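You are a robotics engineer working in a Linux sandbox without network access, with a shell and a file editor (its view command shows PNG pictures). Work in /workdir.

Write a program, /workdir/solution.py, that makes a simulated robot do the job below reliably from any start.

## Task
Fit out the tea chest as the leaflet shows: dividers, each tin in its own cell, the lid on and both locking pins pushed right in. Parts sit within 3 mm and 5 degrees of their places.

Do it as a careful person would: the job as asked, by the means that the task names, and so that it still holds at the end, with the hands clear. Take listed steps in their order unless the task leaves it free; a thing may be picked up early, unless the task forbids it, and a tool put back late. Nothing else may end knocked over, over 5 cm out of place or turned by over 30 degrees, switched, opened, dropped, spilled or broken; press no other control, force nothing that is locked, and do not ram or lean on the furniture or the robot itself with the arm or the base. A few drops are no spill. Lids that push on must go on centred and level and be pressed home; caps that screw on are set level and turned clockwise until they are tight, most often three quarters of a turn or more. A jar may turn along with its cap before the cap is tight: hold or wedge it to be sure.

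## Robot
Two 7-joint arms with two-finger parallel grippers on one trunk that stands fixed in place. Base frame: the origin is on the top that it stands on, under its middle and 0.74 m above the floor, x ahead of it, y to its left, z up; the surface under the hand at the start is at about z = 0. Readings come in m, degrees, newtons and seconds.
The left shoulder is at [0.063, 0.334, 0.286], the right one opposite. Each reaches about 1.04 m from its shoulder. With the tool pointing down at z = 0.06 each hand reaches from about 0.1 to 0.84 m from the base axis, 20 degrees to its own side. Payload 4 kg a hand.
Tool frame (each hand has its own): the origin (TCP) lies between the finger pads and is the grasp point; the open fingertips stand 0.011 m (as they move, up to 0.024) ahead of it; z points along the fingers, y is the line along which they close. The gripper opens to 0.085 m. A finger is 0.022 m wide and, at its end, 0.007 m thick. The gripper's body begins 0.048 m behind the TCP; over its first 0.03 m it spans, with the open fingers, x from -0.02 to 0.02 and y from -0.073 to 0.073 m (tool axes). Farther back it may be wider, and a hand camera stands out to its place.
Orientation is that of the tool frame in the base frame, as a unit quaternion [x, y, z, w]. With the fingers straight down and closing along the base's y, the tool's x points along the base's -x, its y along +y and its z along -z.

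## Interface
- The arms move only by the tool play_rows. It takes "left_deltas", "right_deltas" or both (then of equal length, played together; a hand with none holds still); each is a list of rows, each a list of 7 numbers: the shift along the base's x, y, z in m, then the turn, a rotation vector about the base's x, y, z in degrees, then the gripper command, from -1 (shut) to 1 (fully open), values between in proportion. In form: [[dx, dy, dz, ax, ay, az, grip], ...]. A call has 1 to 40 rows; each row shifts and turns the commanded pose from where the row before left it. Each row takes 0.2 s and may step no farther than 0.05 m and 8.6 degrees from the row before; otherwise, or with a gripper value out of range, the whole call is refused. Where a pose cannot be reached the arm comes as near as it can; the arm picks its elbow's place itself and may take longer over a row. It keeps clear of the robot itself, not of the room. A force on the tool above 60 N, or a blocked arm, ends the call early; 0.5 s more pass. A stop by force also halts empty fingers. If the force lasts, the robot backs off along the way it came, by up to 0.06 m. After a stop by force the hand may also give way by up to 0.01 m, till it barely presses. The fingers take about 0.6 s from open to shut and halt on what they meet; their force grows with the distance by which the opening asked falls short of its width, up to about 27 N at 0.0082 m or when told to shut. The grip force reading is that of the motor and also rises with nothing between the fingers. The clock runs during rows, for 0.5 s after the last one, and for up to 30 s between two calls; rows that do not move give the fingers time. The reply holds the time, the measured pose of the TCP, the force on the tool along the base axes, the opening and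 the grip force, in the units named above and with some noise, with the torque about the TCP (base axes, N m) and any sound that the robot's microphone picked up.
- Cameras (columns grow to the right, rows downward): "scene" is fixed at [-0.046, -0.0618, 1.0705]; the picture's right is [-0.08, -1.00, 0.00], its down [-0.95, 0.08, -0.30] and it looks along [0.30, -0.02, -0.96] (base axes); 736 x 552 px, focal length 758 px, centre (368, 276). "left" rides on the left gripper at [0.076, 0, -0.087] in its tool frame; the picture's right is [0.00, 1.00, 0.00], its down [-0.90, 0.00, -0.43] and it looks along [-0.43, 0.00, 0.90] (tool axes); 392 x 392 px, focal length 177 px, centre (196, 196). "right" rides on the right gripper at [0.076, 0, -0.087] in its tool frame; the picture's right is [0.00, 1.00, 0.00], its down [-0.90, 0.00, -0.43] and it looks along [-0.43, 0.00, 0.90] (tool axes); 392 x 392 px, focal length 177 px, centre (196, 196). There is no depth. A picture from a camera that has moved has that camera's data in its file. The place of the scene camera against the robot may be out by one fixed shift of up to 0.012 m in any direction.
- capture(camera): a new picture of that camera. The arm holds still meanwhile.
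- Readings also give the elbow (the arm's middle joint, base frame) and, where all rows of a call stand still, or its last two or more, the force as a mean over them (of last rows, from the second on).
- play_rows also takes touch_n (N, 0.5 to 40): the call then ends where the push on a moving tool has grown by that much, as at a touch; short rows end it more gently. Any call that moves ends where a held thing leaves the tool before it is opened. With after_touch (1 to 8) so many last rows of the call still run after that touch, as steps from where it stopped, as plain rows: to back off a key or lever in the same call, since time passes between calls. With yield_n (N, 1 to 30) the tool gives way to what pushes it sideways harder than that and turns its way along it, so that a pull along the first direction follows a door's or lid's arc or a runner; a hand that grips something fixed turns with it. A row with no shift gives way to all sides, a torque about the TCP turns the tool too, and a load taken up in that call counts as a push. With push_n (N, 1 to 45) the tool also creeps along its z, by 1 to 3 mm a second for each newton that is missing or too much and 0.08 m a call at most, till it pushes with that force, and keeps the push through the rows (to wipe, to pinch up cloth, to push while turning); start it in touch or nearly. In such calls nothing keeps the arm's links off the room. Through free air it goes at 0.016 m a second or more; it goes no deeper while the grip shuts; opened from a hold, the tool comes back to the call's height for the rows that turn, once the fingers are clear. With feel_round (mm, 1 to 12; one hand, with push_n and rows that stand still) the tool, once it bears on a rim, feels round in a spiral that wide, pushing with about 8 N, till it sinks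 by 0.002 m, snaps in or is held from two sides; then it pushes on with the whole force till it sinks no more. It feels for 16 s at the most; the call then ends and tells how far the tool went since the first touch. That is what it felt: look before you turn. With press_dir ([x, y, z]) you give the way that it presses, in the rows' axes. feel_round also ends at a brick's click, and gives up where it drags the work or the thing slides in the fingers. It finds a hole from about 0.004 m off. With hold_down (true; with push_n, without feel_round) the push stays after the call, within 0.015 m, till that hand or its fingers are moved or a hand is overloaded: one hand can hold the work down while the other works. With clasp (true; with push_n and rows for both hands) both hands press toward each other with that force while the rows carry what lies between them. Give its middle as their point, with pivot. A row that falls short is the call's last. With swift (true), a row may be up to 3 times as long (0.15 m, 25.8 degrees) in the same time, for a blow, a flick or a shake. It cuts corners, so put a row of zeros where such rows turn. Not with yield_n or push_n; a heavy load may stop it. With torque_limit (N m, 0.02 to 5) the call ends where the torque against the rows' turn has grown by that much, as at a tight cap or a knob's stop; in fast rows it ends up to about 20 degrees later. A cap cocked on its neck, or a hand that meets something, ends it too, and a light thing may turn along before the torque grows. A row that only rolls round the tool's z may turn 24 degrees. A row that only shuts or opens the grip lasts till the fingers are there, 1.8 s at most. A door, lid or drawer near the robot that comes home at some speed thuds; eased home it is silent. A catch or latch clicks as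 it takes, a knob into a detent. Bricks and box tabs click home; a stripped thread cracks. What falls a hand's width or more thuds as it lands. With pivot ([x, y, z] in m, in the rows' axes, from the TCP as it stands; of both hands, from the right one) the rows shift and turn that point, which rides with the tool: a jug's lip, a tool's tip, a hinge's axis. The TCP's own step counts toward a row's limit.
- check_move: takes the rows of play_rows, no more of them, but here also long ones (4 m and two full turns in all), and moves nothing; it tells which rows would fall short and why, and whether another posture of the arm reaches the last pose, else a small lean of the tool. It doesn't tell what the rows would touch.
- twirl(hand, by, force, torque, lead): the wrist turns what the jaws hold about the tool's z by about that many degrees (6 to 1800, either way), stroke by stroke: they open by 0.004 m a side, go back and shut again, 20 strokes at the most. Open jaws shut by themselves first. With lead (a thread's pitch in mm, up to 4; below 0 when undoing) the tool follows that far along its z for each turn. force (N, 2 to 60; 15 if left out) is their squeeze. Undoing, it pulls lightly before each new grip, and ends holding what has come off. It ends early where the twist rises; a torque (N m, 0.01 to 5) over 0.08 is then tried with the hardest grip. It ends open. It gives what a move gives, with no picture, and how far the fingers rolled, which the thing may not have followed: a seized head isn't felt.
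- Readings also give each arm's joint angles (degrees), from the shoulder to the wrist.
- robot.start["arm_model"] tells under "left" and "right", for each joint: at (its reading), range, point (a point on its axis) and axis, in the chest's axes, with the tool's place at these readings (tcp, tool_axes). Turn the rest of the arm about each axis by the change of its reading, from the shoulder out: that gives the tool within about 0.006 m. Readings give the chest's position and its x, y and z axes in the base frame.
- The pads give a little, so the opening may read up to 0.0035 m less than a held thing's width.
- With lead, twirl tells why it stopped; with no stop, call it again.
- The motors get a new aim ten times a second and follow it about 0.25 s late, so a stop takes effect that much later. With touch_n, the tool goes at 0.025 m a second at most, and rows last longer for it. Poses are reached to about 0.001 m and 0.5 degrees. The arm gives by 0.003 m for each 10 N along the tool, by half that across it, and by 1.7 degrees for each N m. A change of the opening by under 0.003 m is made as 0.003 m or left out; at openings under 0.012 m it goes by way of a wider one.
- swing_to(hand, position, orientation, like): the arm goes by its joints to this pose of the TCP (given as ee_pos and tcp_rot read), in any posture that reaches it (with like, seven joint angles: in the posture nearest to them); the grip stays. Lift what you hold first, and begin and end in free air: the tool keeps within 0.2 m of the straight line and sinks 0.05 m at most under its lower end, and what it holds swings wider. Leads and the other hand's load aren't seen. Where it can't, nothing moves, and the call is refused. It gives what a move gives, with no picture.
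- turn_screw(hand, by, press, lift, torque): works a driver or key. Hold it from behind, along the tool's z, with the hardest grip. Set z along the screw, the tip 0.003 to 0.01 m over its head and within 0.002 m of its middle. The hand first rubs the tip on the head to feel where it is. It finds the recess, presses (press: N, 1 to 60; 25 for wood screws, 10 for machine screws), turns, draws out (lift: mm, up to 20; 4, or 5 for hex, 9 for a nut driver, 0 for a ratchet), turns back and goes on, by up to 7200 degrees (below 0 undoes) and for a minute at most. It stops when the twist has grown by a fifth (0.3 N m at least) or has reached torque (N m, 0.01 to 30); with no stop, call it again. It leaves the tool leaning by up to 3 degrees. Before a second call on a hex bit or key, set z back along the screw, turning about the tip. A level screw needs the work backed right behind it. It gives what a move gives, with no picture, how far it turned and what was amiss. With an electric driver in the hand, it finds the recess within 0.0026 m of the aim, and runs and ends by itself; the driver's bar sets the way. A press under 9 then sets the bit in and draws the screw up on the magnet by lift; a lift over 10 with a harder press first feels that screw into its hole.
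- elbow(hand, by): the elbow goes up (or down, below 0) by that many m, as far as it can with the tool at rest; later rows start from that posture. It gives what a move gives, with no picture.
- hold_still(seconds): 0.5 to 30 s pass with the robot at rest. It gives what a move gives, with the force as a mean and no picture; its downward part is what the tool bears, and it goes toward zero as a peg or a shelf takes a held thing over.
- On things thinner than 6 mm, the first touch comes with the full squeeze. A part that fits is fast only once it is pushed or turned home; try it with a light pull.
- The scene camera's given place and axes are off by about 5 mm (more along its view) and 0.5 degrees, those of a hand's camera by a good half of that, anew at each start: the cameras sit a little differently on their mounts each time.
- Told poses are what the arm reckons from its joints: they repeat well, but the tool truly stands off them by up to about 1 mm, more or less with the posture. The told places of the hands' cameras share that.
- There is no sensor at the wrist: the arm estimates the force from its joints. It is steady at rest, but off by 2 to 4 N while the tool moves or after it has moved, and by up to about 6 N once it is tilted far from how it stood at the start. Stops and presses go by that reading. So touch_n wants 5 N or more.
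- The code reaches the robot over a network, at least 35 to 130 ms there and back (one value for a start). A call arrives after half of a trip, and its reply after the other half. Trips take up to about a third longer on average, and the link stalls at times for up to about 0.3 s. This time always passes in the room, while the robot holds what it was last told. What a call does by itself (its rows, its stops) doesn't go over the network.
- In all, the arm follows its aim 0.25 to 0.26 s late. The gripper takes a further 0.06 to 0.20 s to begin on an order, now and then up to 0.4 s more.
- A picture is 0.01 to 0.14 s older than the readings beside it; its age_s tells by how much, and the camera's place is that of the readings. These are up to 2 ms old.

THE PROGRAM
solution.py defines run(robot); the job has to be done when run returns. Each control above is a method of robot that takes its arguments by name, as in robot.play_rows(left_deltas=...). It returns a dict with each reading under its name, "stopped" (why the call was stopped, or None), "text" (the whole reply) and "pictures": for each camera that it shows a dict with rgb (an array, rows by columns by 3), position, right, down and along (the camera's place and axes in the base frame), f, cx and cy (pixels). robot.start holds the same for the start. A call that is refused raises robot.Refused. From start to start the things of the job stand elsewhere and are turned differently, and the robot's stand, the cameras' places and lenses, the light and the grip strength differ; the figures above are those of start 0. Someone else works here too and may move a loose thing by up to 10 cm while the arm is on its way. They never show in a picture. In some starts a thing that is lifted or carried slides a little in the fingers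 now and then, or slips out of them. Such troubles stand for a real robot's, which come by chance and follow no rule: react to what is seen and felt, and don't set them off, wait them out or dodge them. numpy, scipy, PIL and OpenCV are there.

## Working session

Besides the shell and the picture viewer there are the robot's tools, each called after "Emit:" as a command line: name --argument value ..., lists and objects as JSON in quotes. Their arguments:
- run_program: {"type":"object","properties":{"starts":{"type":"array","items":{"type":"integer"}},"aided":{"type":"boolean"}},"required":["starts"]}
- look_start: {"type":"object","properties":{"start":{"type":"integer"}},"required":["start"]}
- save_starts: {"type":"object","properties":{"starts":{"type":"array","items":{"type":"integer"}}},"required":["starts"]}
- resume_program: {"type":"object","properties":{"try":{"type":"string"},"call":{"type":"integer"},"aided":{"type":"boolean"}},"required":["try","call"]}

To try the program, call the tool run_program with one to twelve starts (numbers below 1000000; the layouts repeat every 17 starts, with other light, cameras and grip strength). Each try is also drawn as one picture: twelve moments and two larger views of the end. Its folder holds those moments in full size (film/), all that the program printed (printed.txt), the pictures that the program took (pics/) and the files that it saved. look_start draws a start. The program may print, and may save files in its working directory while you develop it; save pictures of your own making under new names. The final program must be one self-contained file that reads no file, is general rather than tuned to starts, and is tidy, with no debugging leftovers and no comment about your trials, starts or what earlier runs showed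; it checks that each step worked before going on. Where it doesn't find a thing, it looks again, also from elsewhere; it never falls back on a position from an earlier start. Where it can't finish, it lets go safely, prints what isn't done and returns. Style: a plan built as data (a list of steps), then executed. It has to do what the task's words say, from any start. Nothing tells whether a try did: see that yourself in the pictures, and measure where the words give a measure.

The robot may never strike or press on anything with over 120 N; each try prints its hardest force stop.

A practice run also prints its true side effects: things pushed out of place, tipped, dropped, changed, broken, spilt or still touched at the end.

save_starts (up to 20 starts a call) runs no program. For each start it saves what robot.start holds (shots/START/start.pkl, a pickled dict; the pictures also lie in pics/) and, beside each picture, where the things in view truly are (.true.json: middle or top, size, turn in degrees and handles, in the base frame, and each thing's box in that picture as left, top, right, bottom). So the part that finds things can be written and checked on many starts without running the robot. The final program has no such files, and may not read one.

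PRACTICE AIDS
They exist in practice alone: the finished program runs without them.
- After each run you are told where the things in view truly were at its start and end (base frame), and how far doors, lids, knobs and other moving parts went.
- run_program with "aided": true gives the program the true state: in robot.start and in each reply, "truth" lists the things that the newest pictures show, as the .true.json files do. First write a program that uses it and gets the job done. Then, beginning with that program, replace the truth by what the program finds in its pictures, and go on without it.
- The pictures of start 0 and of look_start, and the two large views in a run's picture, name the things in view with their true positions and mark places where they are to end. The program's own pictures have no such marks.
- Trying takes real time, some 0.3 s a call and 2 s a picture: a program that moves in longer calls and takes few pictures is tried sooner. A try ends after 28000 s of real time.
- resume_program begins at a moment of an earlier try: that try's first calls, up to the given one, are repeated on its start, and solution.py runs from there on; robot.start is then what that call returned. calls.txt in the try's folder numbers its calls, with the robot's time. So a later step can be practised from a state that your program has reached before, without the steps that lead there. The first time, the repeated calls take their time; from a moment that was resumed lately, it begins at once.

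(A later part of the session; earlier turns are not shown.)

```bash
cd /workdir; for f in src/*.py; do echo "#### $f"; cat $f; done
```

```text
#### src/a_head.py
"""Fits out the tea chest: four dividers, nine tins, the lid and two locking pins.

All places come from the hand cameras. One arm works while the other is parked overhead.
Lengths are in metres and angles in degrees unless a name or comment says otherwise.
"""
from collections import namedtuple
from functools import lru_cache
from itertools import product

import cv2
import numpy as np
from scipy.ndimage import gaussian_filter1d
from scipy.spatial.transform import Rotation

MM = 0.001
EX, EY, EZ = np.eye(3)
HANDS = ("left", "right")


class Setback(Exception):
    """An attempt went wrong in a way that a fresh look and another attempt may mend."""
#### src/b_geom.py


# ---------------------------------------------------------------- geometry

def unit(v):
    v = np.asarray(v, float)
    return v / (np.linalg.norm(v, axis=-1, keepdims=True) + 1e-12)


def turn(axis, degrees):
    return Rotation.from_rotvec(unit(axis) * np.radians(degrees)).as_matrix()


def pose(p=(0, 0, 0), R=np.eye(3)):
    p, R = np.asarray(p, float), np.asarray(R, float)
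    T = np.zeros(np.broadcast_shapes(p.shape[:-1], R.shape[:-2]) + (4, 4))
    T[..., :3, :3], T[..., :3, 3], T[..., 3, 3] = R, p, 1
    return T


def inv(T):
    Rt = np.swapaxes(T[..., :3, :3], -1, -2)
    return pose(-(Rt @ T[..., :3, 3:])[..., 0], Rt)


def apply(T, points):
    """Points moved by one pose, or by each pose of a stack."""
    shift = T[..., None, :3, 3] if np.ndim(points) > 1 else T[..., :3, 3]
    return np.asarray(points, float) @ np.swapaxes(T[..., :3, :3], -1, -2) + shift


def twist(x):
    """The pose made of a shift x[:3] and a rotation vector x[3:] in radians."""
    x = np.array(x, float)
    return pose(x[..., :3], Rotation.from_rotvec(x[..., 3:]).as_matrix())


def untwist(T):
    return np.concatenate([T[..., :3, 3], Rotation.from_matrix(T[..., :3, :3]).as_rotvec()], -1)


def apart(A, B):
    """The distance and the angle between two poses."""
    x = untwist(inv(A) @ B)
    return np.linalg.norm(x[..., :3], axis=-1), np.degrees(np.linalg.norm(x[..., 3:], axis=-1))


def raised(T, height):
    return pose(np.multiply.outer(height, EZ)) @ T


def heading(T):
    return np.degrees(np.arctan2(T[1, 0], T[0, 0]))


def levelled(T, z):
    return pose([T[0, 3], T[1, 3], z], turn(EZ, heading(T)))


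def downward(yaw):
    """The tool's rotation with the fingers straight down."""
    return turn(EZ, yaw) @ np.diag([-1.0, 1.0, -1.0])


Box = namedtuple("Box", "T half radius", defaults=(0.0,))


def block(lo, hi, scale=MM):
    lo, hi = np.multiply(lo, scale), np.multiply(hi, scale)
    return Box(pose((lo + hi) / 2), np.abs(hi - lo) / 2)


def capsule(a, b, radius):
    axis = np.subtract(b, a)
    R = Rotation.align_vectors([unit(axis)], [EZ])[0].as_matrix()
    return Box(pose(np.add(a, b) / 2, R), EZ * np.linalg.norm(axis) / 2, radius)


def moved(T, boxes):
    return [Box(T @ box.T, box.half, box.radius) for box in boxes]


def distance(box, points):
    d = np.abs((points - box.T[:3, 3]) @ box.T[:3, :3]) - box.half
    outside = np.maximum(d, 0)
    return np.sqrt(np.einsum("...i,...i", outside, outside)) + np.minimum(d.max(-1), 0) - box.radius


def clearance(centres, radii, boxes, enough=0.04):
    """For each set of balls in centres[..., n, 3], the least room that the boxes leave it."""
    least = np.full(centres.shape[:-2], enough)
    flat = centres.reshape(-1, *centres.shape[-2:])
    lo, hi = flat.min(0), flat.max(0)
    reach = np.linalg.norm(hi - lo, axis=1) / 2 + radii + enough
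    for box in boxes:
        near = distance(box, (lo + hi) / 2) < reach
        if near.any():
            least = np.minimum(least, (distance(box, centres[..., near, :]) - radii[near]).min(-1))
    return least


def hidden(points, eye, boxes, shrink=0.2 * MM):
    """Which points have a box between them and the eye."""
    result = np.zeros(points.shape[:-1], bool)
    for box in boxes:
        start = (points - box.T[:3, 3]) @ box.T[:3, :3]
        ray = (eye - points) @ box.T[:3, :3] + 1e-12
        half = box.half + box.radius - shrink
        a, b = (-half - start) / ray, (half - start) / ray
        enter, leave = np.minimum(a, b).max(-1), np.maximum(a, b).min(-1)
        result |= (leave > np.maximum(enter, 0)) & (enter < 1)
    return result


def skin(boxes, step):
    """Balls of no radius over the surfaces of the boxes."""
    balls = []
    for box in boxes:
        half = box.half + box.radius
        grid = np.array(list(product(*[np.linspace(-h, h, 2 + int(2 * h / step)) for h in half])))
        grid = apply(box.T, grid[np.isclose(np.abs(grid), half).any(1)])
        balls.append(np.c_[grid, np.zeros(len(grid))])
    return np.vstack(balls)
#### src/c_hand.py


# ---------------------------------------------------------------- the robot's body

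FULL_GAP = 85 * MM
PAD_HALF_WIDTH = 11 * MM
PAD_LENGTH = 37.5 * MM
MAST = [capsule((0, 0, 0), (0, 0, 0.06), 0.048), block((-110, -28, 75), (78, 28, 118)),
        capsule((0, 0, 0.1), (-0.15, -0.02, 0.71), 0.025), capsule((-0.12, -0.06, 0.82), (-0.12, 0.04, 0.82), 0.08)]


def fingertip(gap):
    """How far the fingertips stand ahead of the TCP at this opening."""
    link = 56.5 * MM
    return 11 * MM + 0.913 * (np.sqrt(link ** 2 - (gap / 2 - 5 * MM) ** 2) - np.sqrt(link ** 2 - (37.5 * MM) ** 2))


def finger_boxes(gap):
    """Pads and finger backs in the tool frame."""
    y, z = gap / 2 / MM, fingertip(gap) / MM
    return [box for s in (1, -1) for box in (block((-11, s * y, z - 37.5), (11, s * (y + 7), z)),
                                             block((-7.5, s * (y + 7), z - 40), (7.5, s * (y + 14), z - 6)))]


@lru_cache(maxsize=None)
def linkage_balls(gap_mm):
    """Balls (x, y, z, radius) that fill the hand behind its fingers, in the tool frame."""
    y, z, shut = gap_mm / 2, fingertip(gap_mm * MM) / MM, 1 - gap_mm / 85
    knuckle, joint = np.array([y + 7.5, z - 44]), np.array([y + 26, z - 50])
    crank = np.array([62 + 12 * shut - 17 * shut ** 2, -92 + 24 * shut])
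    links = [(knuckle, joint, 4, (-7, 7), 7.5), (joint, crank, 6, (-7, 7), 8),
             (knuckle, (12.7, -83), 7, (-13, 0, 13), 7), ((0, -68), (20, -70), 3, (-5, 5), 17),
             ((0, -95), (25, -95), 2, (-8, 8), 28), ((0, -158), (30, -158), 3, (40, 62), 19)]
    balls = [(x, s * p[0], p[1], r) for a, b, n, xs, r in links
             for p in np.linspace(a, b, n) for x in xs for s in (1, -1)]
    balls += [(0, 0, back, 43) for back in range(-125, -311, -23)]
    balls += [(79, 0, -102, 24), (50, 0, -118, 14)]
    return np.array(balls) * MM


@lru_cache(maxsize=None)
def _hand_balls(gap_mm):
    return np.vstack([skin(finger_boxes(gap_mm * MM), 5.6 * MM), linkage_balls(gap_mm)])


def hand_balls(gap):
    return _hand_balls(int(round(gap / MM)))


def room_for(poses, balls, boxes, enough=0.04):
    """The clearance of a body made of balls at each of the poses."""
    poses = np.asarray(poses)
    if poses.ndim == 2:
        return float(room_for(poses[None], balls, boxes, enough)[0])
    parts = [clearance(apply(poses[i:i + 64], balls[:, :3]), balls[:, 3], boxes, enough)
             for i in range(0, len(poses), 64)]
    return np.concatenate(parts) if parts else np.zeros(0)
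#### src/e_kin.py


# ---------------------------------------------------------------- kinematics

def spin(axis, angles):
    """Rotation matrices about one axis, for an array of angles in radians."""
    K = np.cross(np.eye(3), axis)
    a = np.asarray(angles)[..., None, None]
    return np.eye(3) + np.sin(a) * K + (1 - np.cos(a)) * (K @ K)


def euler_zyz(R, sign):
    return np.stack([np.arctan2(sign * R[..., 1, 2], sign * R[..., 0, 2]),
                     sign * np.arccos(np.clip(R[..., 2, 2], -1, 1)),
                     np.arctan2(sign * R[..., 2, 1], -sign * R[..., 2, 0])], -1)


class Chain:
    """Forward and inverse kinematics of one arm. Joint angles are in degrees."""

    def __init__(self, model, origin):
        self.limits = np.array(model["range"], float)
        self.axes = unit(model["axis"])
        self.points = np.array(model["point"]) + origin
        rotation = Rotation.from_matrix(np.array(model["tool_axes"]).T).as_matrix()
        self.tool = pose(np.array(model["tcp"]) + origin, rotation)
        self.tool, self.points, self.axes = self.forward(-np.array(model["at"]))
        self.signs = np.sign(self.axes[:, 1] + self.axes[:, 2])
        self.shoulder = np.r_[self.points[0, :2], self.points[1, 2]]
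        self.upper, self.fore = np.diff(self.points[[1, 3, 5], 2])
        self.hand = self.tool[2, 3] - self.points[5, 2]

    def forward(self, q):
        """The tool's pose and each joint's point and axis, for any array of postures."""
        q = np.radians(q)
        R = np.broadcast_to(np.eye(3), q.shape[:-1] + (3, 3))
        t = np.zeros(q.shape[:-1] + (3,))
        points, axes = [], []
        for j in range(7):
            points.append(R @ self.points[j] + t)
            axes.append(R @ self.axes[j])
            R = R @ spin(self.axes[j], q[..., j])
            t = points[-1] - R @ self.points[j]
        T = np.zeros(q.shape[:-1] + (4, 4))
        T[..., :3, :3] = R @ self.tool[:3, :3]
        T[..., :3, 3] = R @ self.tool[:3, 3] + t
        T[..., 3, 3] = 1
        return T, np.stack(points, -2), np.stack(axes, -2)

    def settle(self, q, T, steps=4):
        """The postures nearest to q that reach the poses T, and the distance left."""
        for _ in range(steps):
            now, points, axes = self.forward(q)
            D = T[..., :3, :3] @ np.swapaxes(now[..., :3, :3], -1, -2)
            angle = 0.5 * (D[..., [2, 0, 1], [1, 2, 0]] - D[..., [1, 2, 0], [2, 0, 1]])
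            error = np.concatenate([T[..., :3, 3] - now[..., :3, 3], 0.3 * angle], -1)
            Jt = np.concatenate([np.cross(axes, now[..., None, :3, 3] - points), 0.3 * axes], -1)
            gram = np.swapaxes(Jt, -1, -2) @ Jt + 1e-4 * np.eye(6)
            q = q + np.degrees(Jt @ np.linalg.solve(gram, error[..., None]))[..., 0]
        return q, np.linalg.norm(error, axis=-1)

    def postures(self, T, swivels):
        """Postures for the poses T: one for each elbow swivel and shoulder branch."""
        T = T[..., None, :, :]
        span = T[..., :3, 3] - self.hand * T[..., :3, 2] - self.shoulder
        d = np.clip(np.linalg.norm(span, axis=-1, keepdims=True), 0.15, self.upper + self.fore - 0.002)
        n = unit(span)
        along = (self.upper ** 2 - self.fore ** 2 + d ** 2) / (2 * d)
        up = unit(EZ - n * n[..., 2:])
        psi = np.radians(swivels)[:, None]
        elbow = along * n + np.sqrt(self.upper ** 2 - along ** 2) * (np.cos(psi) * up + np.sin(psi) * np.cross(n, up))
        z, fore = unit(elbow), unit(d * n - elbow)
        y = unit(np.cross(z, fore))
        upper = np.stack([np.cross(y, z), y, z], -1)
        bend = np.arccos(np.clip((z * fore).sum(-1), -1, 1))
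        wrist = np.swapaxes(upper @ spin(EY, bend), -1, -2) @ T[..., :3, :3] @ self.tool[:3, :3].T
        q = np.concatenate([np.concatenate([euler_zyz(upper, s), bend[..., None], euler_zyz(wrist, 1)], -1)
                            for s in (1, -1)], -2)
        return np.degrees(q) * self.signs

    def slack(self, q):
        """Degrees left to the nearest joint limit."""
        return np.minimum(q - self.limits[:, 0], self.limits[:, 1] - q).min(-1)
#### src/f_arm.py


# ---------------------------------------------------------------- moving one arm

SWIVELS = np.array([0.0, 15, -15, 30, -30, 48, -48])
JOINT_WEIGHTS = np.array([1.0, 1.0, 0.7, 0.7, 0.4, 0.4, 0.25])
PARKED = np.array([0.0, -12, 0, 50, 0, 62, 0])
CRUISE_FLOOR = 0.092
LINK_RADII = np.array([0.05, 0.05, 0.05, 0.07, 0.048, 0.045, 0.045, 0.062])


class Slipped(Setback):
    """The held part has left the fingers."""


class Arm:
    """One arm: its readings, its plain moves and its routes past the obstacles."""

    def __init__(self, robot, name, readings):
        self.robot, self.name, self.readings = robot, name, readings
        self.chain = Chain(robot.start["arm_model"][name], np.array(robot.start["chest position"]))
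        self.side = np.sign(self.chain.shoulder[1])
        self.opening = FULL_GAP
        self.load = None
        shoulder = self.chain.shoulder
        self.column = [capsule(shoulder * (1, 1, 0), shoulder, 0.05), capsule(shoulder - 0.03 * EZ, shoulder, 0.07)]

    def read(self, key):
        return np.array(self.readings[f"{self.name}_{key}"], float)

    @property
    def q(self):
        return self.read("joint angles")

    @property
    def T(self):
        return pose(self.read("ee_pos"), Rotation.from_quat(self.read("tcp_rot")).as_matrix())

    @property
    def gap(self):
        return float(self.read("finger_gap"))

    def body(self):
        """The whole arm as an obstacle for the other one."""
        T, points, _ = self.chain.forward(self.q)
        wrist, palm = points[5], apply(T, -0.07 * EZ)
        return self.column + [capsule(points[1], points[3], 0.06), capsule(points[3], wrist, 0.055),
                              capsule(wrist, palm, 0.05), capsule(apply(T, (0.02, 0, -0.15)), palm, 0.08),
                              capsule(palm, T[:3, 3], 0.03)]

    def balls(self):
        """The hand with what it holds, in the tool frame."""
        balls = hand_balls(self.gap)
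        return balls if self.load is None else np.vstack([balls, self.load])

    # ---- plain moves

    def call(self, control, **arguments):
        reply = getattr(self.robot, control)(**arguments)
        self.readings.update({key: value for key, value in reply.items() if key.startswith(HANDS)})
        return reply["stopped"]

    def rows(self, shift, rotation, step, turn_step):
        count = int(max(1, np.ceil(np.linalg.norm(shift) / step), np.ceil(np.linalg.norm(rotation) / turn_step)))
        row = [*(np.asarray(shift) / count), *(np.asarray(rotation) / count), 2 * self.opening / FULL_GAP - 1]
        return [[float(value) for value in row] for _ in range(count)]

    def play(self, rows, **guards):
        for i in range(0, len(rows), 40):
            stopped = self.call("play_rows", **{f"{self.name}_deltas": rows[i:i + 40]}, **guards)
            if stopped:
                return stopped
        return None

    def shift(self, shift, rotation=(0, 0, 0), step=0.02, **guards):
        """A straight move by so much. Returns why it was stopped, if it was."""
        return self.play(self.rows(shift, rotation, step, 5.0), **guards)

    def way_to(self, T):
        now = self.T
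        return T[:3, 3] - now[:3, 3], Rotation.from_matrix(T[:3, :3] @ now[:3, :3].T).as_rotvec(degrees=True)

    def move(self, T, step=0.02, **guards):
        return self.shift(*self.way_to(T), step=step, **guards)

    def move_exactly(self, T, tolerance=0.25 * MM):
        for _ in range(4):
            stopped = self.move(T)
            length, angle = apart(self.T, T)
            if stopped or (length < tolerance and angle < 0.2):
                return stopped
        return None

    def set_gap(self, gap):
        self.opening = float(np.clip(gap, 0, FULL_GAP))
        return self.play(self.rows(np.zeros(3), np.zeros(3), 1, 1) * 2)

    def swing(self, q):
        T = self.chain.forward(q)[0]
        return self.call("swing_to", hand=self.name, position=T[:3, 3].tolist(),
                         orientation=Rotation.from_matrix(T[:3, :3]).as_quat().tolist(), like=q.tolist())

    # ---- postures and routes

    def link_room(self, q, walls):
        """The clearance of the upper arm and the forearm."""
        points = self.chain.forward(q)[1]
        shoulder, elbow, wrist = (points[..., j, None, :] for j in (1, 3, 5))
        t = np.array([0.25, 0.5, 0.75, 1.0])[:, None]
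        fore = elbow + t * (wrist - elbow)
        centres = np.concatenate([shoulder + t * (elbow - shoulder), fore], -2)
        return np.minimum(clearance(centres, LINK_RADII, walls), clearance(fore, LINK_RADII[4:], self.column))

    def postures(self, tracks, walls):
        """For each track of poses, the best posture at its first pose and how awkward the track is.

        The elbow keeps its swivel along a track. A track that cannot be followed costs infinity.
        """
        tracks = np.asarray(tracks)
        q = self.chain.postures(tracks, SWIVELS)
        span = np.linalg.norm(tracks[..., :3, 3] - self.chain.hand * tracks[..., :3, 2] - self.chain.shoulder, axis=-1)
        slack = self.chain.slack(q).min(1)
        fit = (slack > 4) & (np.abs(q[..., 2]) < 125).all(1) & (np.abs(np.diff(q, axis=1)) < 70).all((1, 3))
        fit &= (span < self.chain.upper + self.chain.fore - 0.008).all(1)[:, None]
        room = np.zeros(fit.shape)
        if fit.any():
            room[fit] = self.link_room(np.swapaxes(q, 1, 2)[fit], walls).min(1)
        wrist_slack = 175 - np.abs(q[..., 6]).max(1)
        cost = (np.maximum(0, 16 - slack) / 12 + np.maximum(0, 30 - wrist_slack) / 30 + (0.04 - room) * 30
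                + np.tile(np.abs(SWIVELS), 2) / 60 + np.abs(q[:, 0, :, 2]) / 150
                + np.maximum(0, 15 - q[..., 5].min(1)) / 20)
        cost = np.where(fit & (room > 0.012), cost, np.inf)
        best, each = cost.argmin(1), np.arange(len(tracks))
        return q[each, 0, best], cost[each, best]

    def effort(self, q, start=None):
        return np.linalg.norm((q - (self.q if start is None else start)) * JOINT_WEIGHTS, axis=-1) / 100

    def leg_room(self, a, b, walls, things):
        q = np.linspace(a, b, 3 + int(np.abs((b - a) * np.maximum(JOINT_WEIGHTS, 0.5)).max() / 2))
        hand = room_for(self.chain.forward(q)[0], self.balls(), walls + things + self.column, 0.025)
        return np.minimum(hand, self.link_room(q, walls))

    def detours(self, start, goal):
        yield []
        ends = np.array([start, goal])
        T = self.chain.forward(ends)[0]
        inward = unit((self.chain.shoulder + (0.35, -0.1 * self.side, 0) - T[:, :3, 3]) * (1, 1, 0))
        for height, pull in ((0.03, 0), (0.07, 0.02), (0.12, 0.06), (0.2, 0.12)):
            high = self.chain.settle(ends, pose(height * EZ + pull * inward) @ T, 8)[0]
            middle = high.mean(0)
            top = self.chain.settle(middle, raised(self.chain.forward(middle)[0], height), 8)[0]
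            yield from ([high[0]], [high[1]], [high[0], high[1]], [high[0], top, high[1]])
            for swing, lean, bend in ((0, 5, 95), (35, 10, 90), (60, 10, 85), (15, -5, 70)):
                ready = np.array([-self.side * swing, lean, 0, bend, 0, 80, 0]) * self.chain.signs
                for wrist in (start[6], goal[6]):
                    yield [high[0], np.r_[ready[:6], wrist], high[1]]

    def route(self, goal, walls, things):
        """Postures that lead to the goal with room to spare, or None."""
        start = self.q
        need = [min(0.012, self.leg_room(q, q, walls, things).min() - 2 * MM) for q in (start, goal)]
        for vias in self.detours(start, goal):
            stops = [start, *vias, goal]
            if vias and self.chain.slack(np.array(vias)).min() < 2:
                continue
            needs = [need[0]] + [0.012] * len(vias) + [need[1]]
            if all(self.leg_room(a, b, walls, things).min() > min(m, n)
                   for a, b, m, n in zip(stops, stops[1:], needs, needs[1:])):
                return stops[1:]
        return None

    def travel(self, goal, walls, things):
        """Swings to a posture. False where there is no route or the robot refuses it."""
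        stops = self.route(goal, walls, things)
        if stops is None:
            return False
        for stop in stops:
            start = self.q
            count = 1 + int(np.abs(stop - start)[:6].max() / 65)
            for q in np.linspace(start, stop, count + 1)[1:]:
                try:
                    stopped = self.swing(q)
                except self.robot.Refused:
                    return False
                if stopped:
                    raise Setback(f"the {self.name} arm was stopped on its way: {stopped}")
        return True
```

```bash
cd /workdir; for f in tmp/rec.py tmp/x3.py tmp/fit0.py tmp/geo.py tmp/fit1.py tmp/mont.py tmp/sheet.py tmp/tab.py; do echo "#### $f"; cat $f; done
```

```text
#### tmp/rec.py


import pickle, os, time as _time, traceback
class Recorder:
    def __init__(s, robot):
        s.r=robot; s.start=robot.start; s.Refused=robot.Refused; s.log=[('start',{},robot.start)]; s.tag=None
    def __getattr__(s,name):
        def f(**kw):
            t=_time.time()
            try: r=getattr(s.r,name)(**kw)
            except s.Refused as e:
                s.log.append((name,kw,{'refused':str(e)})); print('REFUSED',name,str(e)[:200]); raise
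            r=dict(r); r['tag']=s.tag; r['real']=_time.time()-t
            s.log.append((name,kw,r))
            if r.get('stopped'): print('   [%d] stopped:'%(len(s.log)-1),r['stopped'][:160])
            return r
        return f
    def save(s): pickle.dump(s.log,open('log.pkl','wb'))
#### tmp/x3.py

def run(robot):
    robot=Recorder(robot)
    try: collect(robot)
    except Exception: traceback.print_exc(); print(traceback.format_exc())
    robot.save(); print('ok'+' '*1500+'.')
def collect(robot):
    rd=dict(robot.start); A={h:Arm(robot,h,rd) for h in HANDS}
    truth={}
    def note(r):
        for t in r.get('truth',[]): truth[(t['name'],round(t['centre'][0],2),round(t['centre'][1],2))]=t
    note(robot.start)
    div=np.mean([t['centre'] for t in truth.values() if 'divider' in t['name']],0)
    c=np.array([div[0]+.005,div[1]+.235,0]); print('chest~',c)
    room=moved(pose(c),[block((400,-900,-100),(600,900,1500)),block((-900,-800,-100),(900,-595,1500)),block((180,-520,0),(400,-260,100)),
         Box(pose((.285,.03,.133),turn(EY,36)),np.array([.012,.23,.175]))])+MAST+[block((-900,-1200,-100),(1200,1200,CRUISE_FLOOR*1000))]
    walls=lambda a:room+[b for o in A.values() if o is not a for b in o.body()]
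    def cap(a,tag):
        robot.tag=tag; r=robot.capture(camera=a.name); note(r); robot.tag=None
        M[a.name]=inv(a.T)@pose(r['pictures'][a.name]['position'],np.array([r['pictures'][a.name][k] for k in('right','down','along')]).T)
    M={h:inv(A[h].T)@pose(robot.start['pictures'][h]['position'],np.array([robot.start['pictures'][h][k] for k in('right','down','along')]).T) for h in HANDS}
    def goto(a,Ts,extra):
        k=np.argsort(extra+apart(a.T,Ts)[1]/120)[:500]; Ts=Ts[k]; extra=extra[k]+apart(a.T,Ts)[1]/200
        w=walls(a); q,cost=a.postures(Ts[:,None],w); cost=cost+extra+a.effort(q)
        for i in np.argsort(cost)[:300]:
            if not np.isfinite(cost[i]): break
            if room_for(Ts[i],a.balls(),w+a.column)<.015: continue
            g,e=a.chain.settle(q[i],Ts[i]); t0=rd['time'] if 0 else robot.log[-1][2].get('time',0)
            if a.travel(g,w,[]):
                print(a.name,'at',np.round(Ts[i][:3,3],3),'q',np.round(g),'dq',np.round(np.abs(a.q-g).max(),1),'err',np.round(apart(a.T,Ts[i]),4),'t',robot.log[-1][2]['time'],round(robot.log[-1][2]['real'],1)); return Ts[i]
            print('no route')
        print('FAIL',a.name); return None
    def view(a,target,dist,seen,elev=(90,72,58)):
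        dirs=np.array([turn(EZ,az)@turn(EY,90-el)@EZ for el in elev for az in (range(0,360,30) if el<90 else [0])])
        Rs=[(turn(EZ,d)@turn(EY,t)@turn(EZ,-d)@downward(y),t) for y in range(0,360,30) for t,d in [(0,0)]+[(t,d) for t in (20,38) for d in range(0,360,60)]]
        R=np.array([r for r,t in Rs]); tl=np.array([t for r,t in Rs])
        eye=target+dist*dirs
        Ts=pose(eye[:,None]-(R@M[a.name][:3,3])[None],R[None]).reshape(-1,4,4); tl=np.tile(tl,len(dirs)); D=np.repeat(dirs,len(R),0)
        loc=np.einsum('nji,nj->ni',(Ts@M[a.name])[:,:3,:3],-D); u,v=loc[:,0]/loc[:,2],loc[:,1]/loc[:,2]
        ok=(np.abs(u)<.45)&(v<-.03)&(v>-.55)&(loc[:,2]>0)
        ok&=~np.repeat(hidden(np.tile(target,(len(eye),1)),eye,MAST+A['left'].column+A['right'].column),len(R))
        extra=tl/40+np.abs(u)*.5+np.abs(v+.25)*.5
        for s in seen: extra=extra+np.maximum(0,45-np.degrees(np.arccos(np.clip(D@s,-1,1))))/8
        T=goto(a,Ts[ok],extra[ok])
        if T is not None: seen.append(unit((T@M[a.name])[:3,3]-target))
        return T is not None
    def park(a):
        ok=a.travel(np.r_[(PARKED*a.chain.signs)[:6],a.q[6]],walls(a),[]); print('park',a.name,ok,a.q,robot.log[-1][2].get('time'))
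    for h in HANDS:
        a=A[h]; a.shift([min(0,.4-a.T[0,3]),0,max(0,.36-a.T[2,3])],step=.04); cap(a,('first',))
    park(A['right'])
    for h in HANDS:
        a=A[h]; s=a.side
        for y,z,tilt in ((0,.2,0),(90,.13,0),(180,.16,0),(270,.13,0),(135,.17,20)):
            R=np.array([downward(y+d)@turn(EY,t) for d in (0,15,-15,30,-30) for t in (tilt,tilt+15,tilt-15)]); ex=np.array([abs(d)/30+abs(t)/20 for d in (0,15,-15,30,-30) for t in (0,15,-15)])
            ray=R@M[h][:3,:3]@unit([0,-.25,1]); Ts=pose(c+.05*EZ-ray*(z+.04)-R@M[h][:3,3],R)
            if goto(a,Ts,ex*3) is not None: cap(a,('calib',))
        for dx,dy in ((.06,.12),(.06,.35),(-.16,.35),(-.16,.12)):
            if view(a,c+[dx,s*dy,.03],.32,[],(90,75)): cap(a,('survey',))
        for k,t in list(truth.items()):
            p=np.array(t['centre'])
            if (p[1]-c[1])*s>0 and ('tin' in k[0] or 'lid' in k[0]):
                seen=[]
                for i in range(3):
                    if view(a,p+np.random.randn(3)*.004,.19 if 'tin' in k[0] else .24,seen): cap(a,('close',k[0]))
        if h=='right':
            for p in (div+[-.04,0,0],div+[.05,0,0],div+[.12,0,0]):
                seen=[]
                for i in range(2):
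                    if view(a,p,.18,seen): cap(a,('rack',))
        park(a)
    robot.tag=('scene',); robot.capture(camera='scene')
#### tmp/fit0.py
# measuring tool: bundle fit of parametric segments + camera mounts
import sys; sys.path.insert(0,'/workdir/tmp')
from geo import *
np.set_printoptions(precision=2,suppress=True,linewidth=200)
def blocked(P,eye,boxes):
    out=np.zeros(len(P),bool); d=eye-P; d[np.abs(d)<1e-9]=1e-9
    for lo,hi in boxes:
        a=(np.array(lo)+2e-4-P)/d; b=(np.array(hi)-2e-4-P)/d
        t0=np.minimum(a,b).max(1); t1=np.maximum(a,b).min(1)
        out|=(t1>np.maximum(t0,0))&(t0<1)
    return out
def samples(segs,counts):
    P=[];D=[];I=[]
    for i,((a,b),n) in enumerate(zip(segs,counts)):
        a=np.array(a,float);b=np.array(b,float); t=(np.arange(n)+.5)/n
        P.append(a+t[:,None]*(b-a)); D.append(np.tile(unit(b-a),(n,1))); I.append(np.full(n,i))
    return np.vstack(P),np.vstack(D),np.concatenate(I)
def fingermask(uv): return (uv[:,1]>218)&(np.abs(uv[:,0]-196)>54)|(uv[:,1]>270)
def measure(p,uv,n,reach,span=1.5):
    img=p['rgb'].astype(np.float32); s=np.arange(-reach-3,reach+3.01,.5); t=np.c_[-n[:,1],n[:,0]]
    pr=0
    for k in np.linspace(-span,span,3):
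        xy=(uv+k*t)[:,None,:]+s[None,:,None]*n[:,None,:]
        pr=pr+cv2.remap(img,xy[...,0].astype(np.float32),xy[...,1].astype(np.float32),cv2.INTER_LINEAR,borderMode=cv2.BORDER_REPLICATE)/3
    g=np.linalg.norm(gaussian_filter1d(pr,1.4,axis=1,order=1),axis=2)*2
    pk=np.zeros_like(g); pk[:,1:-1]=g[:,1:-1]*((g[:,1:-1]>=g[:,2:])&(g[:,1:-1]>g[:,:-2]))
    sc=pk*np.exp(-.5*(s/(reach*.6))**2)*(np.abs(s)<=reach); i=np.clip(sc.argmax(1),1,len(s)-2); r=np.arange(len(g))
    a,b,c=g[r,i-1],g[r,i],g[r,i+1]; off=s[i]+.5*np.clip(.5*(a-c)/np.minimum(a-2*b+c,-1e-6),-1,1)
    return off,np.where(sc[r,i]>0,b,0)
def bundle(pics,model,par,sig,mounts,reaches=(6,4,3,2,2,1.5),freemount=True,step=.003,mask=fingermask,minc=5,viewsig=(.0003,.0005),verbose=True):
    keys=list(sig); hands=sorted({p['cam'] for p in pics}); segs,_,_=model(par)
    counts=[max(1,int(np.linalg.norm(np.subtract(a,b))/step)) for a,b in segs]
    x=np.r_[[par[k] for k in keys],np.concatenate([mounts[h] for h in hands]),np.zeros(6*len(pics))]; x0=x.copy()
    S=np.r_[[sig[k] for k in keys],np.tile([.003]*3+[.006]*3 if freemount else [1e-6]*6,len(hands)),np.tile([viewsig[0]]*3+[viewsig[1]]*3,len(pics))]
    if freemount: x0[len(keys):len(keys)+6*len(hands)]=0
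    def un(x):
        q=dict(par,**dict(zip(keys,x))); m={h:x[len(keys)+6*i:][:6] for i,h in enumerate(hands)}; o=len(keys)+6*len(hands)
        return q,m,[camT(p)@twist(m[p['cam']])@twist(x[o+6*i:][:6]) for i,p in enumerate(pics)]
    for reach in reaches:
        q,m,Ts=un(x); segs,boxes,O=model(q); P,D,I=samples(segs,counts); M=[]
        for p,T in zip(pics,Ts):
            uv,z=proj(T,p,apply(O,P)); u2,_=proj(T,p,apply(O,P+D*1e-3)); t=unit(u2-uv); n=np.c_[-t[:,1],t[:,0]]
            ok=(z>.02)&(uv>4).all(1)&(uv<np.array(p['rgb'].shape[1::-1])-5).all(1)&~blocked(P,apply(inv(O),T[:3,3]),boxes)
            if p['cam']!='scene' and mask: ok&=~mask(uv)
            idx=np.where(ok)[0]
            if not len(idx): M.append((idx,n[idx],np.zeros(0),np.zeros(0))); continue
            off,g=measure(p,uv[idx],n[idx],reach); k=g>minc
            M.append((idx[k],n[idx][k],((uv[idx]*n[idx]).sum(1)+off)[k],np.minimum(g[k]/20,1)))
        def res(x,raw=False):
            q,m,Ts=un(x); segs,_,O=model(q); P=apply(O,samples(segs,counts)[0])
            r=[((proj(T,p,P[i])[0]*n).sum(1)-d) for p,T,(i,n,d,w) in zip(pics,Ts,M)]
            if raw: return r
            r=np.concatenate(r); c=reach/4
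            return np.r_[np.sign(r)*np.sqrt(np.log1p((r/c)**2))*np.concatenate([m[3] for m in M])*.5,(x-x0)/S]
        sol=least_squares(res,x,x_scale=S,max_nfev=8); x=sol.x
    q,m,Ts=un(x); sd=np.sqrt(np.diag(np.linalg.inv(sol.jac.T@sol.jac)))
    if verbose:
        print(' '.join(f'{k}={q[k]*1000:.2f}({s*1000:.2f})' for k,s in zip(keys,sd)))
        for h in hands: print(h,m[h][:3]*1000,np.degrees(m[h][3:]))
        print('med',[round(float(np.median(np.abs(r))),2) if len(r) else None for r in res(x,True)])
    return q,m,Ts
def draw(pics,Ts,model,q,out,sc=2,cols=2,crop=(0,0,392,280)):
    segs,boxes,O=model(q); P,D,I=samples(segs,[max(1,int(np.linalg.norm(np.subtract(a,b))/.002)) for a,b in segs]); ims=[]
    for p,T in zip(pics,Ts):
        im=cv2.resize((255*(p['rgb']/255.)**.7).astype(np.uint8),None,fx=sc,fy=sc,interpolation=cv2.INTER_CUBIC)
        uv,z=proj(T,p,apply(O,P)); ok=~blocked(P,apply(inv(O),T[:3,3]),boxes)&(z>0)
        for u,v in ((uv[ok]+.5)*sc).astype(int):
            if 0<=u<im.shape[1] and 0<=v<im.shape[0]: im[v,u]=(0,255,255)
        ims.append(im[crop[1]*sc:crop[3]*sc,crop[0]*sc:crop[2]*sc])
    from mont import mont
    mont(ims,out,cols,1)
def rect(a,b,z): 
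    c=[(a,b,z),(-a,b,z),(-a,-b,z),(a,-b,z)]; return [(c[i],c[(i+1)%4]) for i in range(4)]
def chest(q):
    g=lambda *k:[q[i] for i in k]
    ox,oy,ix,iy,sx,sy,zt,zs,zf,gx,gy,gw,gd=g('ox','oy','ix','iy','sx','sy','zt','zs','zf','gx','gy','gw','gd')
    S=rect(ox,oy,zt)+rect(sx,sy,zs)+rect(sx,sy,0)+rect(ix,iy,zf)
    for a in (1,-1):
        for lo,hi in ((-ix,-gx-gw),(-gx+gw,gx-gw),(gx+gw,ix)): S.append(((lo,a*iy,zt),(hi,a*iy,zt)))
        for lo,hi in ((-iy,-gy-gw),(-gy+gw,gy-gw),(gy+gw,iy)): S.append(((a*ix,lo,zt),(a*ix,hi,zt)))
        for b in (1,-1):
            S.append(((a*sx,b*sy,0),(a*sx,b*sy,zs)))
            S.append(((b*gx-gw*.5,a*(iy+gd),zt),(b*gx+gw*.5,a*(iy+gd),zt))); S.append(((a*(ix+gd),b*gy-gw*.5,zt),(a*(ix+gd),b*gy+gw*.5,zt)))
            for c in (1,-1):
                S.append(((b*gx+c*gw,a*iy,zt),(b*gx+c*gw,a*(iy+gd),zt))); S.append(((a*ix,b*gy+c*gw,zt),(a*(ix+gd),b*gy+c*gw,zt)))
    B=[]
    for a in (1,-1):
        for (X,Y,Z,d) in ((ox,oy,zt,0),(sx,sy,zs,0)):
            B.append(((min(a*ix,a*X),-Y,0),(max(a*ix,a*X),Y,Z))); B.append(((-X,min(a*iy,a*Y),0),(X,max(a*iy,a*Y),Z)))
    B.append(((-sx,-sy,0),(sx,sy,zf)))
    return S,B,pose([q['x'],q['y'],q['z']],turn(EZ,np.degrees(q['yaw'])))
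CH=dict(x=.2832,y=-.1245,z=0,yaw=0.004,ox=.071,oy=.086,ix=.064,iy=.079,sx=.0785,sy=.0935,zt=.052,zs=.036,zf=.008,gx=.022,gy=.027,gw=.003,gd=.0035)
if __name__=='__main__':
    L=pickle.load(open('runs/002_start0/log.pkl','rb'))
    pics=[L[i] for i in (9,10,11,12,13,7,8,16)]
    q,m,Ts=bundle(pics,chest,CH,dict(x=.01,y=.01,yaw=.05),{'left':np.zeros(6),'right':np.zeros(6)},reaches=(6,4,3))
    q,m,Ts=bundle(pics,chest,q,dict({k:.003 for k in CH},yaw=.05,z=.0005),m,reaches=(4,3,2,2,1.5))
    draw(pics[:4],Ts[:4],chest,q,'tmp/a.png')
#### tmp/geo.py
import sys; sys.path.insert(0,'/workdir/src')
from v_core import *
import pickle
from scipy.optimize import least_squares
from scipy.ndimage import map_coordinates, gaussian_filter1d
def camT(p): return pose(p['position'],np.array([p['right'],p['down'],p['along']]).T)
def proj(T,p,P):
    Q=apply(inv(T),P); return np.c_[p['f']*Q[:,0]/Q[:,2]+p['cx']-.5,p['f']*Q[:,1]/Q[:,2]+p['cy']-.5],Q[:,2]
def hit(T,p,u,v,z):
    d=T[:3,:3]@np.array([(u+.5-p['cx'])/p['f'],(v+.5-p['cy'])/p['f'],1]); return T[:3,3]+d*(z-T[2,3])/d[2]
def tri(obs):
    A=np.zeros((3,3));b=np.zeros(3)
    for p,u,v in obs:
        T=camT(p); d=unit(T[:3,:3]@np.array([(u-p['cx'])/p['f'],(v-p['cy'])/p['f'],1])); M=np.eye(3)-np.outer(d,d); A+=M;b+=M@T[:3,3]
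    return np.linalg.solve(A,b)
if __name__=='__main__':
    L=pickle.load(open('runs/002_start0/log.pkl','rb'))
    for i,p in enumerate(L[:3]+L[17:19]):
        h=p['cam']; T=pose(p[h+'_ee_pos'],Rotation.from_quat(p[h+'_tcp_rot']).as_matrix()); print(np.round((inv(T)@camT(p))[:3].ravel(),4))
    a,b,c,d=L[10],L[11],L[12],L[13]
    np.set_printoptions(precision=4,suppress=True)
    print('outer +y,-x',tri([(b,319.5,86),(c,60.5,118),(d,94,170.5)]))
    print('inner',tri([(b,305,99.5),(c,74,129.5)]))
    print('step',tri([(b,316,77.5),(c,65.5,106.5),(d,96,158)]))
    for n,(u,v) in dict(o1=(27,88.5),o2=(319.5,86),i1=(44,102.5),i2=(305,99.5),g1=(123,95),g2=(132,95),g3=(214,94),g4=(224,94)).items(): print(n,hit(camT(b),b,u-.5,v-.5,.046))
    for n,(u,v) in dict(o1=(77,204.5),o2=(285,204),i1=(83,198),i2=(279,197)).items(): print(n,hit(camT(a),a,u-.5,v-.5,.046))
#### tmp/fit1.py
from fit0 import *
L=pickle.load(open('runs/002_start0/log.pkl','rb'))
m={'left':np.r_[-.00261,.00124,-.00025,np.radians([.12,.06,.24])],'right':np.r_[-.00252,.0009,-.00072,np.radians([.01,.23,.03])]}
def rack(q):
    S=[];B=[]
    for i in range(4):
        X=q[f'x{i}']; Y=q[f'y{i}']; l=q['ll'] if i<2 else q['ls']; t=q['t']; z0,z1=q['z0'],q['z1']; cy,cz=q['cy'],q['cz']
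        g=q['gl'] if i<2 else q['gs']; w=q['w']; mo=q['mo']; md=q['md']; sd=q['sd']
        if i<2: half=[(0,z0),(l-cy,z0),(l,z0+cz),(l,z1),(g+mo,z1),(g+w,z1-md),(g+w,z1-sd),(g-w,z1-sd),(g-w,z1-md),(g-mo,z1),(0,z1)]
        else: half=[(0,z1),(l,z1),(l,z0+cz),(l-cy,z0),(g+q['mo2'],z0),(g+q['w2'],z0+md),(g+q['w2'],z0+q['sd2']),(g-q['w2'],z0+q['sd2']),(g-q['w2'],z0+md),(g-q['mo2'],z0),(0,z0)]
        for s in (1,-1):
            for (a,b),(c,d) in zip(half,half[1:]):
                for f in (1,-1): S.append(((X+f*t,Y+s*a,b),(X+f*t,Y+s*c,d)))
            S.append(((X-t,Y+s*l,z1),(X+t,Y+s*l,z1)))
        B.append(((X-t,Y-l,z0),(X+t,Y+l,z1)))
    return S,B,pose([.213,-.365,0],turn(EZ,np.degrees(q['yaw'])))
R=dict(x0=0,x1=.045,x2=.09,x3=.135,y0=0,y1=0,y2=0,y3=0,yaw=.017,ll=.082,ls=.067,t=.0025,z0=.009,z1=.049,cy=.002,cz=.008,gl=.0275,gs=.0225,w=.003,w2=.003,mo=.0045,mo2=.003,md=.004,sd=.02,sd2=.02)
pics=L[16:20]
q,m,Ts=bundle(pics,rack,R,dict({k:.002 for k in R if k[0] in 'xy'},yaw=.02),m,reaches=(3,2),freemount=False,step=.002)
q,m,Ts=bundle(pics,rack,q,dict({k:.002 for k in R},yaw=.02,z0=.0003),m,reaches=(3,2,2,1.5),step=.002)
draw(pics[1:3],Ts[1:3],rack,q,'tmp/a.png',sc=4,cols=1,crop=(40,70,360,275))
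print([tri([(L[19],u1,v1),(L[18],u2,v2)])*1000 for u1,v1,u2,v2 in [(139,174,159,244),(161.5,174,173.5,244.5),(179.5,174,185.5,244.5)]])
T=Ts[3]
for n,(u,v) in dict(h0=(139,174),h1=(161.5,174),tip=(179.5,174),ha=(150,165),hb=(150,183),sa=(170,169.7),sb=(170,178.5),tip2=(221,173),h1b=(239.5,173),h0b=(262.5,173)).items(): print(n,hit(T,L[19],u-.5,v-.5,.019)*1000)
from mont import mont
mont([L[19]['rgb'][145:200,125:275]],'tmp/b.png',1,8)
#### tmp/mont.py
import sys
from PIL import Image, ImageDraw
def mont(files,out,cols=3,scale=2,crop=None):
    ims=[]
    for f in files:
        im=Image.open(f).convert('RGB') if isinstance(f,str) else Image.fromarray(f)
        if crop: im=im.crop(crop)
        im=im.resize((int(im.width*scale),int(im.height*scale)),Image.BICUBIC)
        if isinstance(f,str): ImageDraw.Draw(im).text((3,3),f.split('/')[-1],fill=(255,255,0))
        ims.append(im)
    w=max(i.width for i in ims);h=max(i.height for i in ims)
    W=Image.new('RGB',(w*min(cols,len(ims)),h*((len(ims)+cols-1)//cols)))
    for i,im in enumerate(ims): W.paste(im,((i%cols)*w,(i//cols)*h))
    W.save(out)
if __name__=='__main__':
    mont(sys.argv[5:],sys.argv[1],int(sys.argv[2]),float(sys.argv[3]),eval(sys.argv[4]))
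#### tmp/sheet.py
import sys,pickle; sys.path.insert(0,'/workdir/tmp')
from mont import mont
L=pickle.load(open(sys.argv[1]+'/log.pkl','rb'))
ims=[r['pictures'][k['camera']]['rgb'][:280] for n,k,r in L if n=='capture' and k['camera']!='scene']
a,b=(int(sys.argv[2]),int(sys.argv[3])) if len(sys.argv)>2 else (0,99)
mont(ims[a:b],'/workdir/tmp/a.png',int(sys.argv[4]) if len(sys.argv)>4 else 8,float(sys.argv[5]) if len(sys.argv)>5 else .5); print(len(ims), sum(r.get('real',0) for n,k,r in L if n=='capture'),sum(r.get('real',0) for n,k,r in L))
#### tmp/tab.py
import json,pickle,sys
for s in range(17):
    d=pickle.load(open(f'shots/{s}/start.pkl','rb'))
    T={}
    for c in ['scene','left','right']:
        for t in json.load(open(f'shots/{s}/pics/000_{c}.true.json'))['things']:
            T[(t['name'],tuple(t['centre']))]=t
    print('==',s,'cam',d['pictures']['scene']['position'],round(d['pictures']['scene']['f']),'hf',d['pictures']['left']['f'],d['pictures']['right']['f'],'L',d['left_ee_pos'],'R',d['right_ee_pos'],'sh',d['arm_model']['left']['point'][0],d['chest position'])
    print('; '.join(f"{k[0].replace(' tea tin','').replace(' divider','').replace('locking ','').replace('chest ','')} {t['centre'][0]*1000:.0f},{t['centre'][1]*1000:.0f},{t['centre'][2]*1000:.0f} y{t['yaw']:.0f}"+(f" T{t['tilt']}" if t['tilt'] else '') for k,t in sorted(T.items())))
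```

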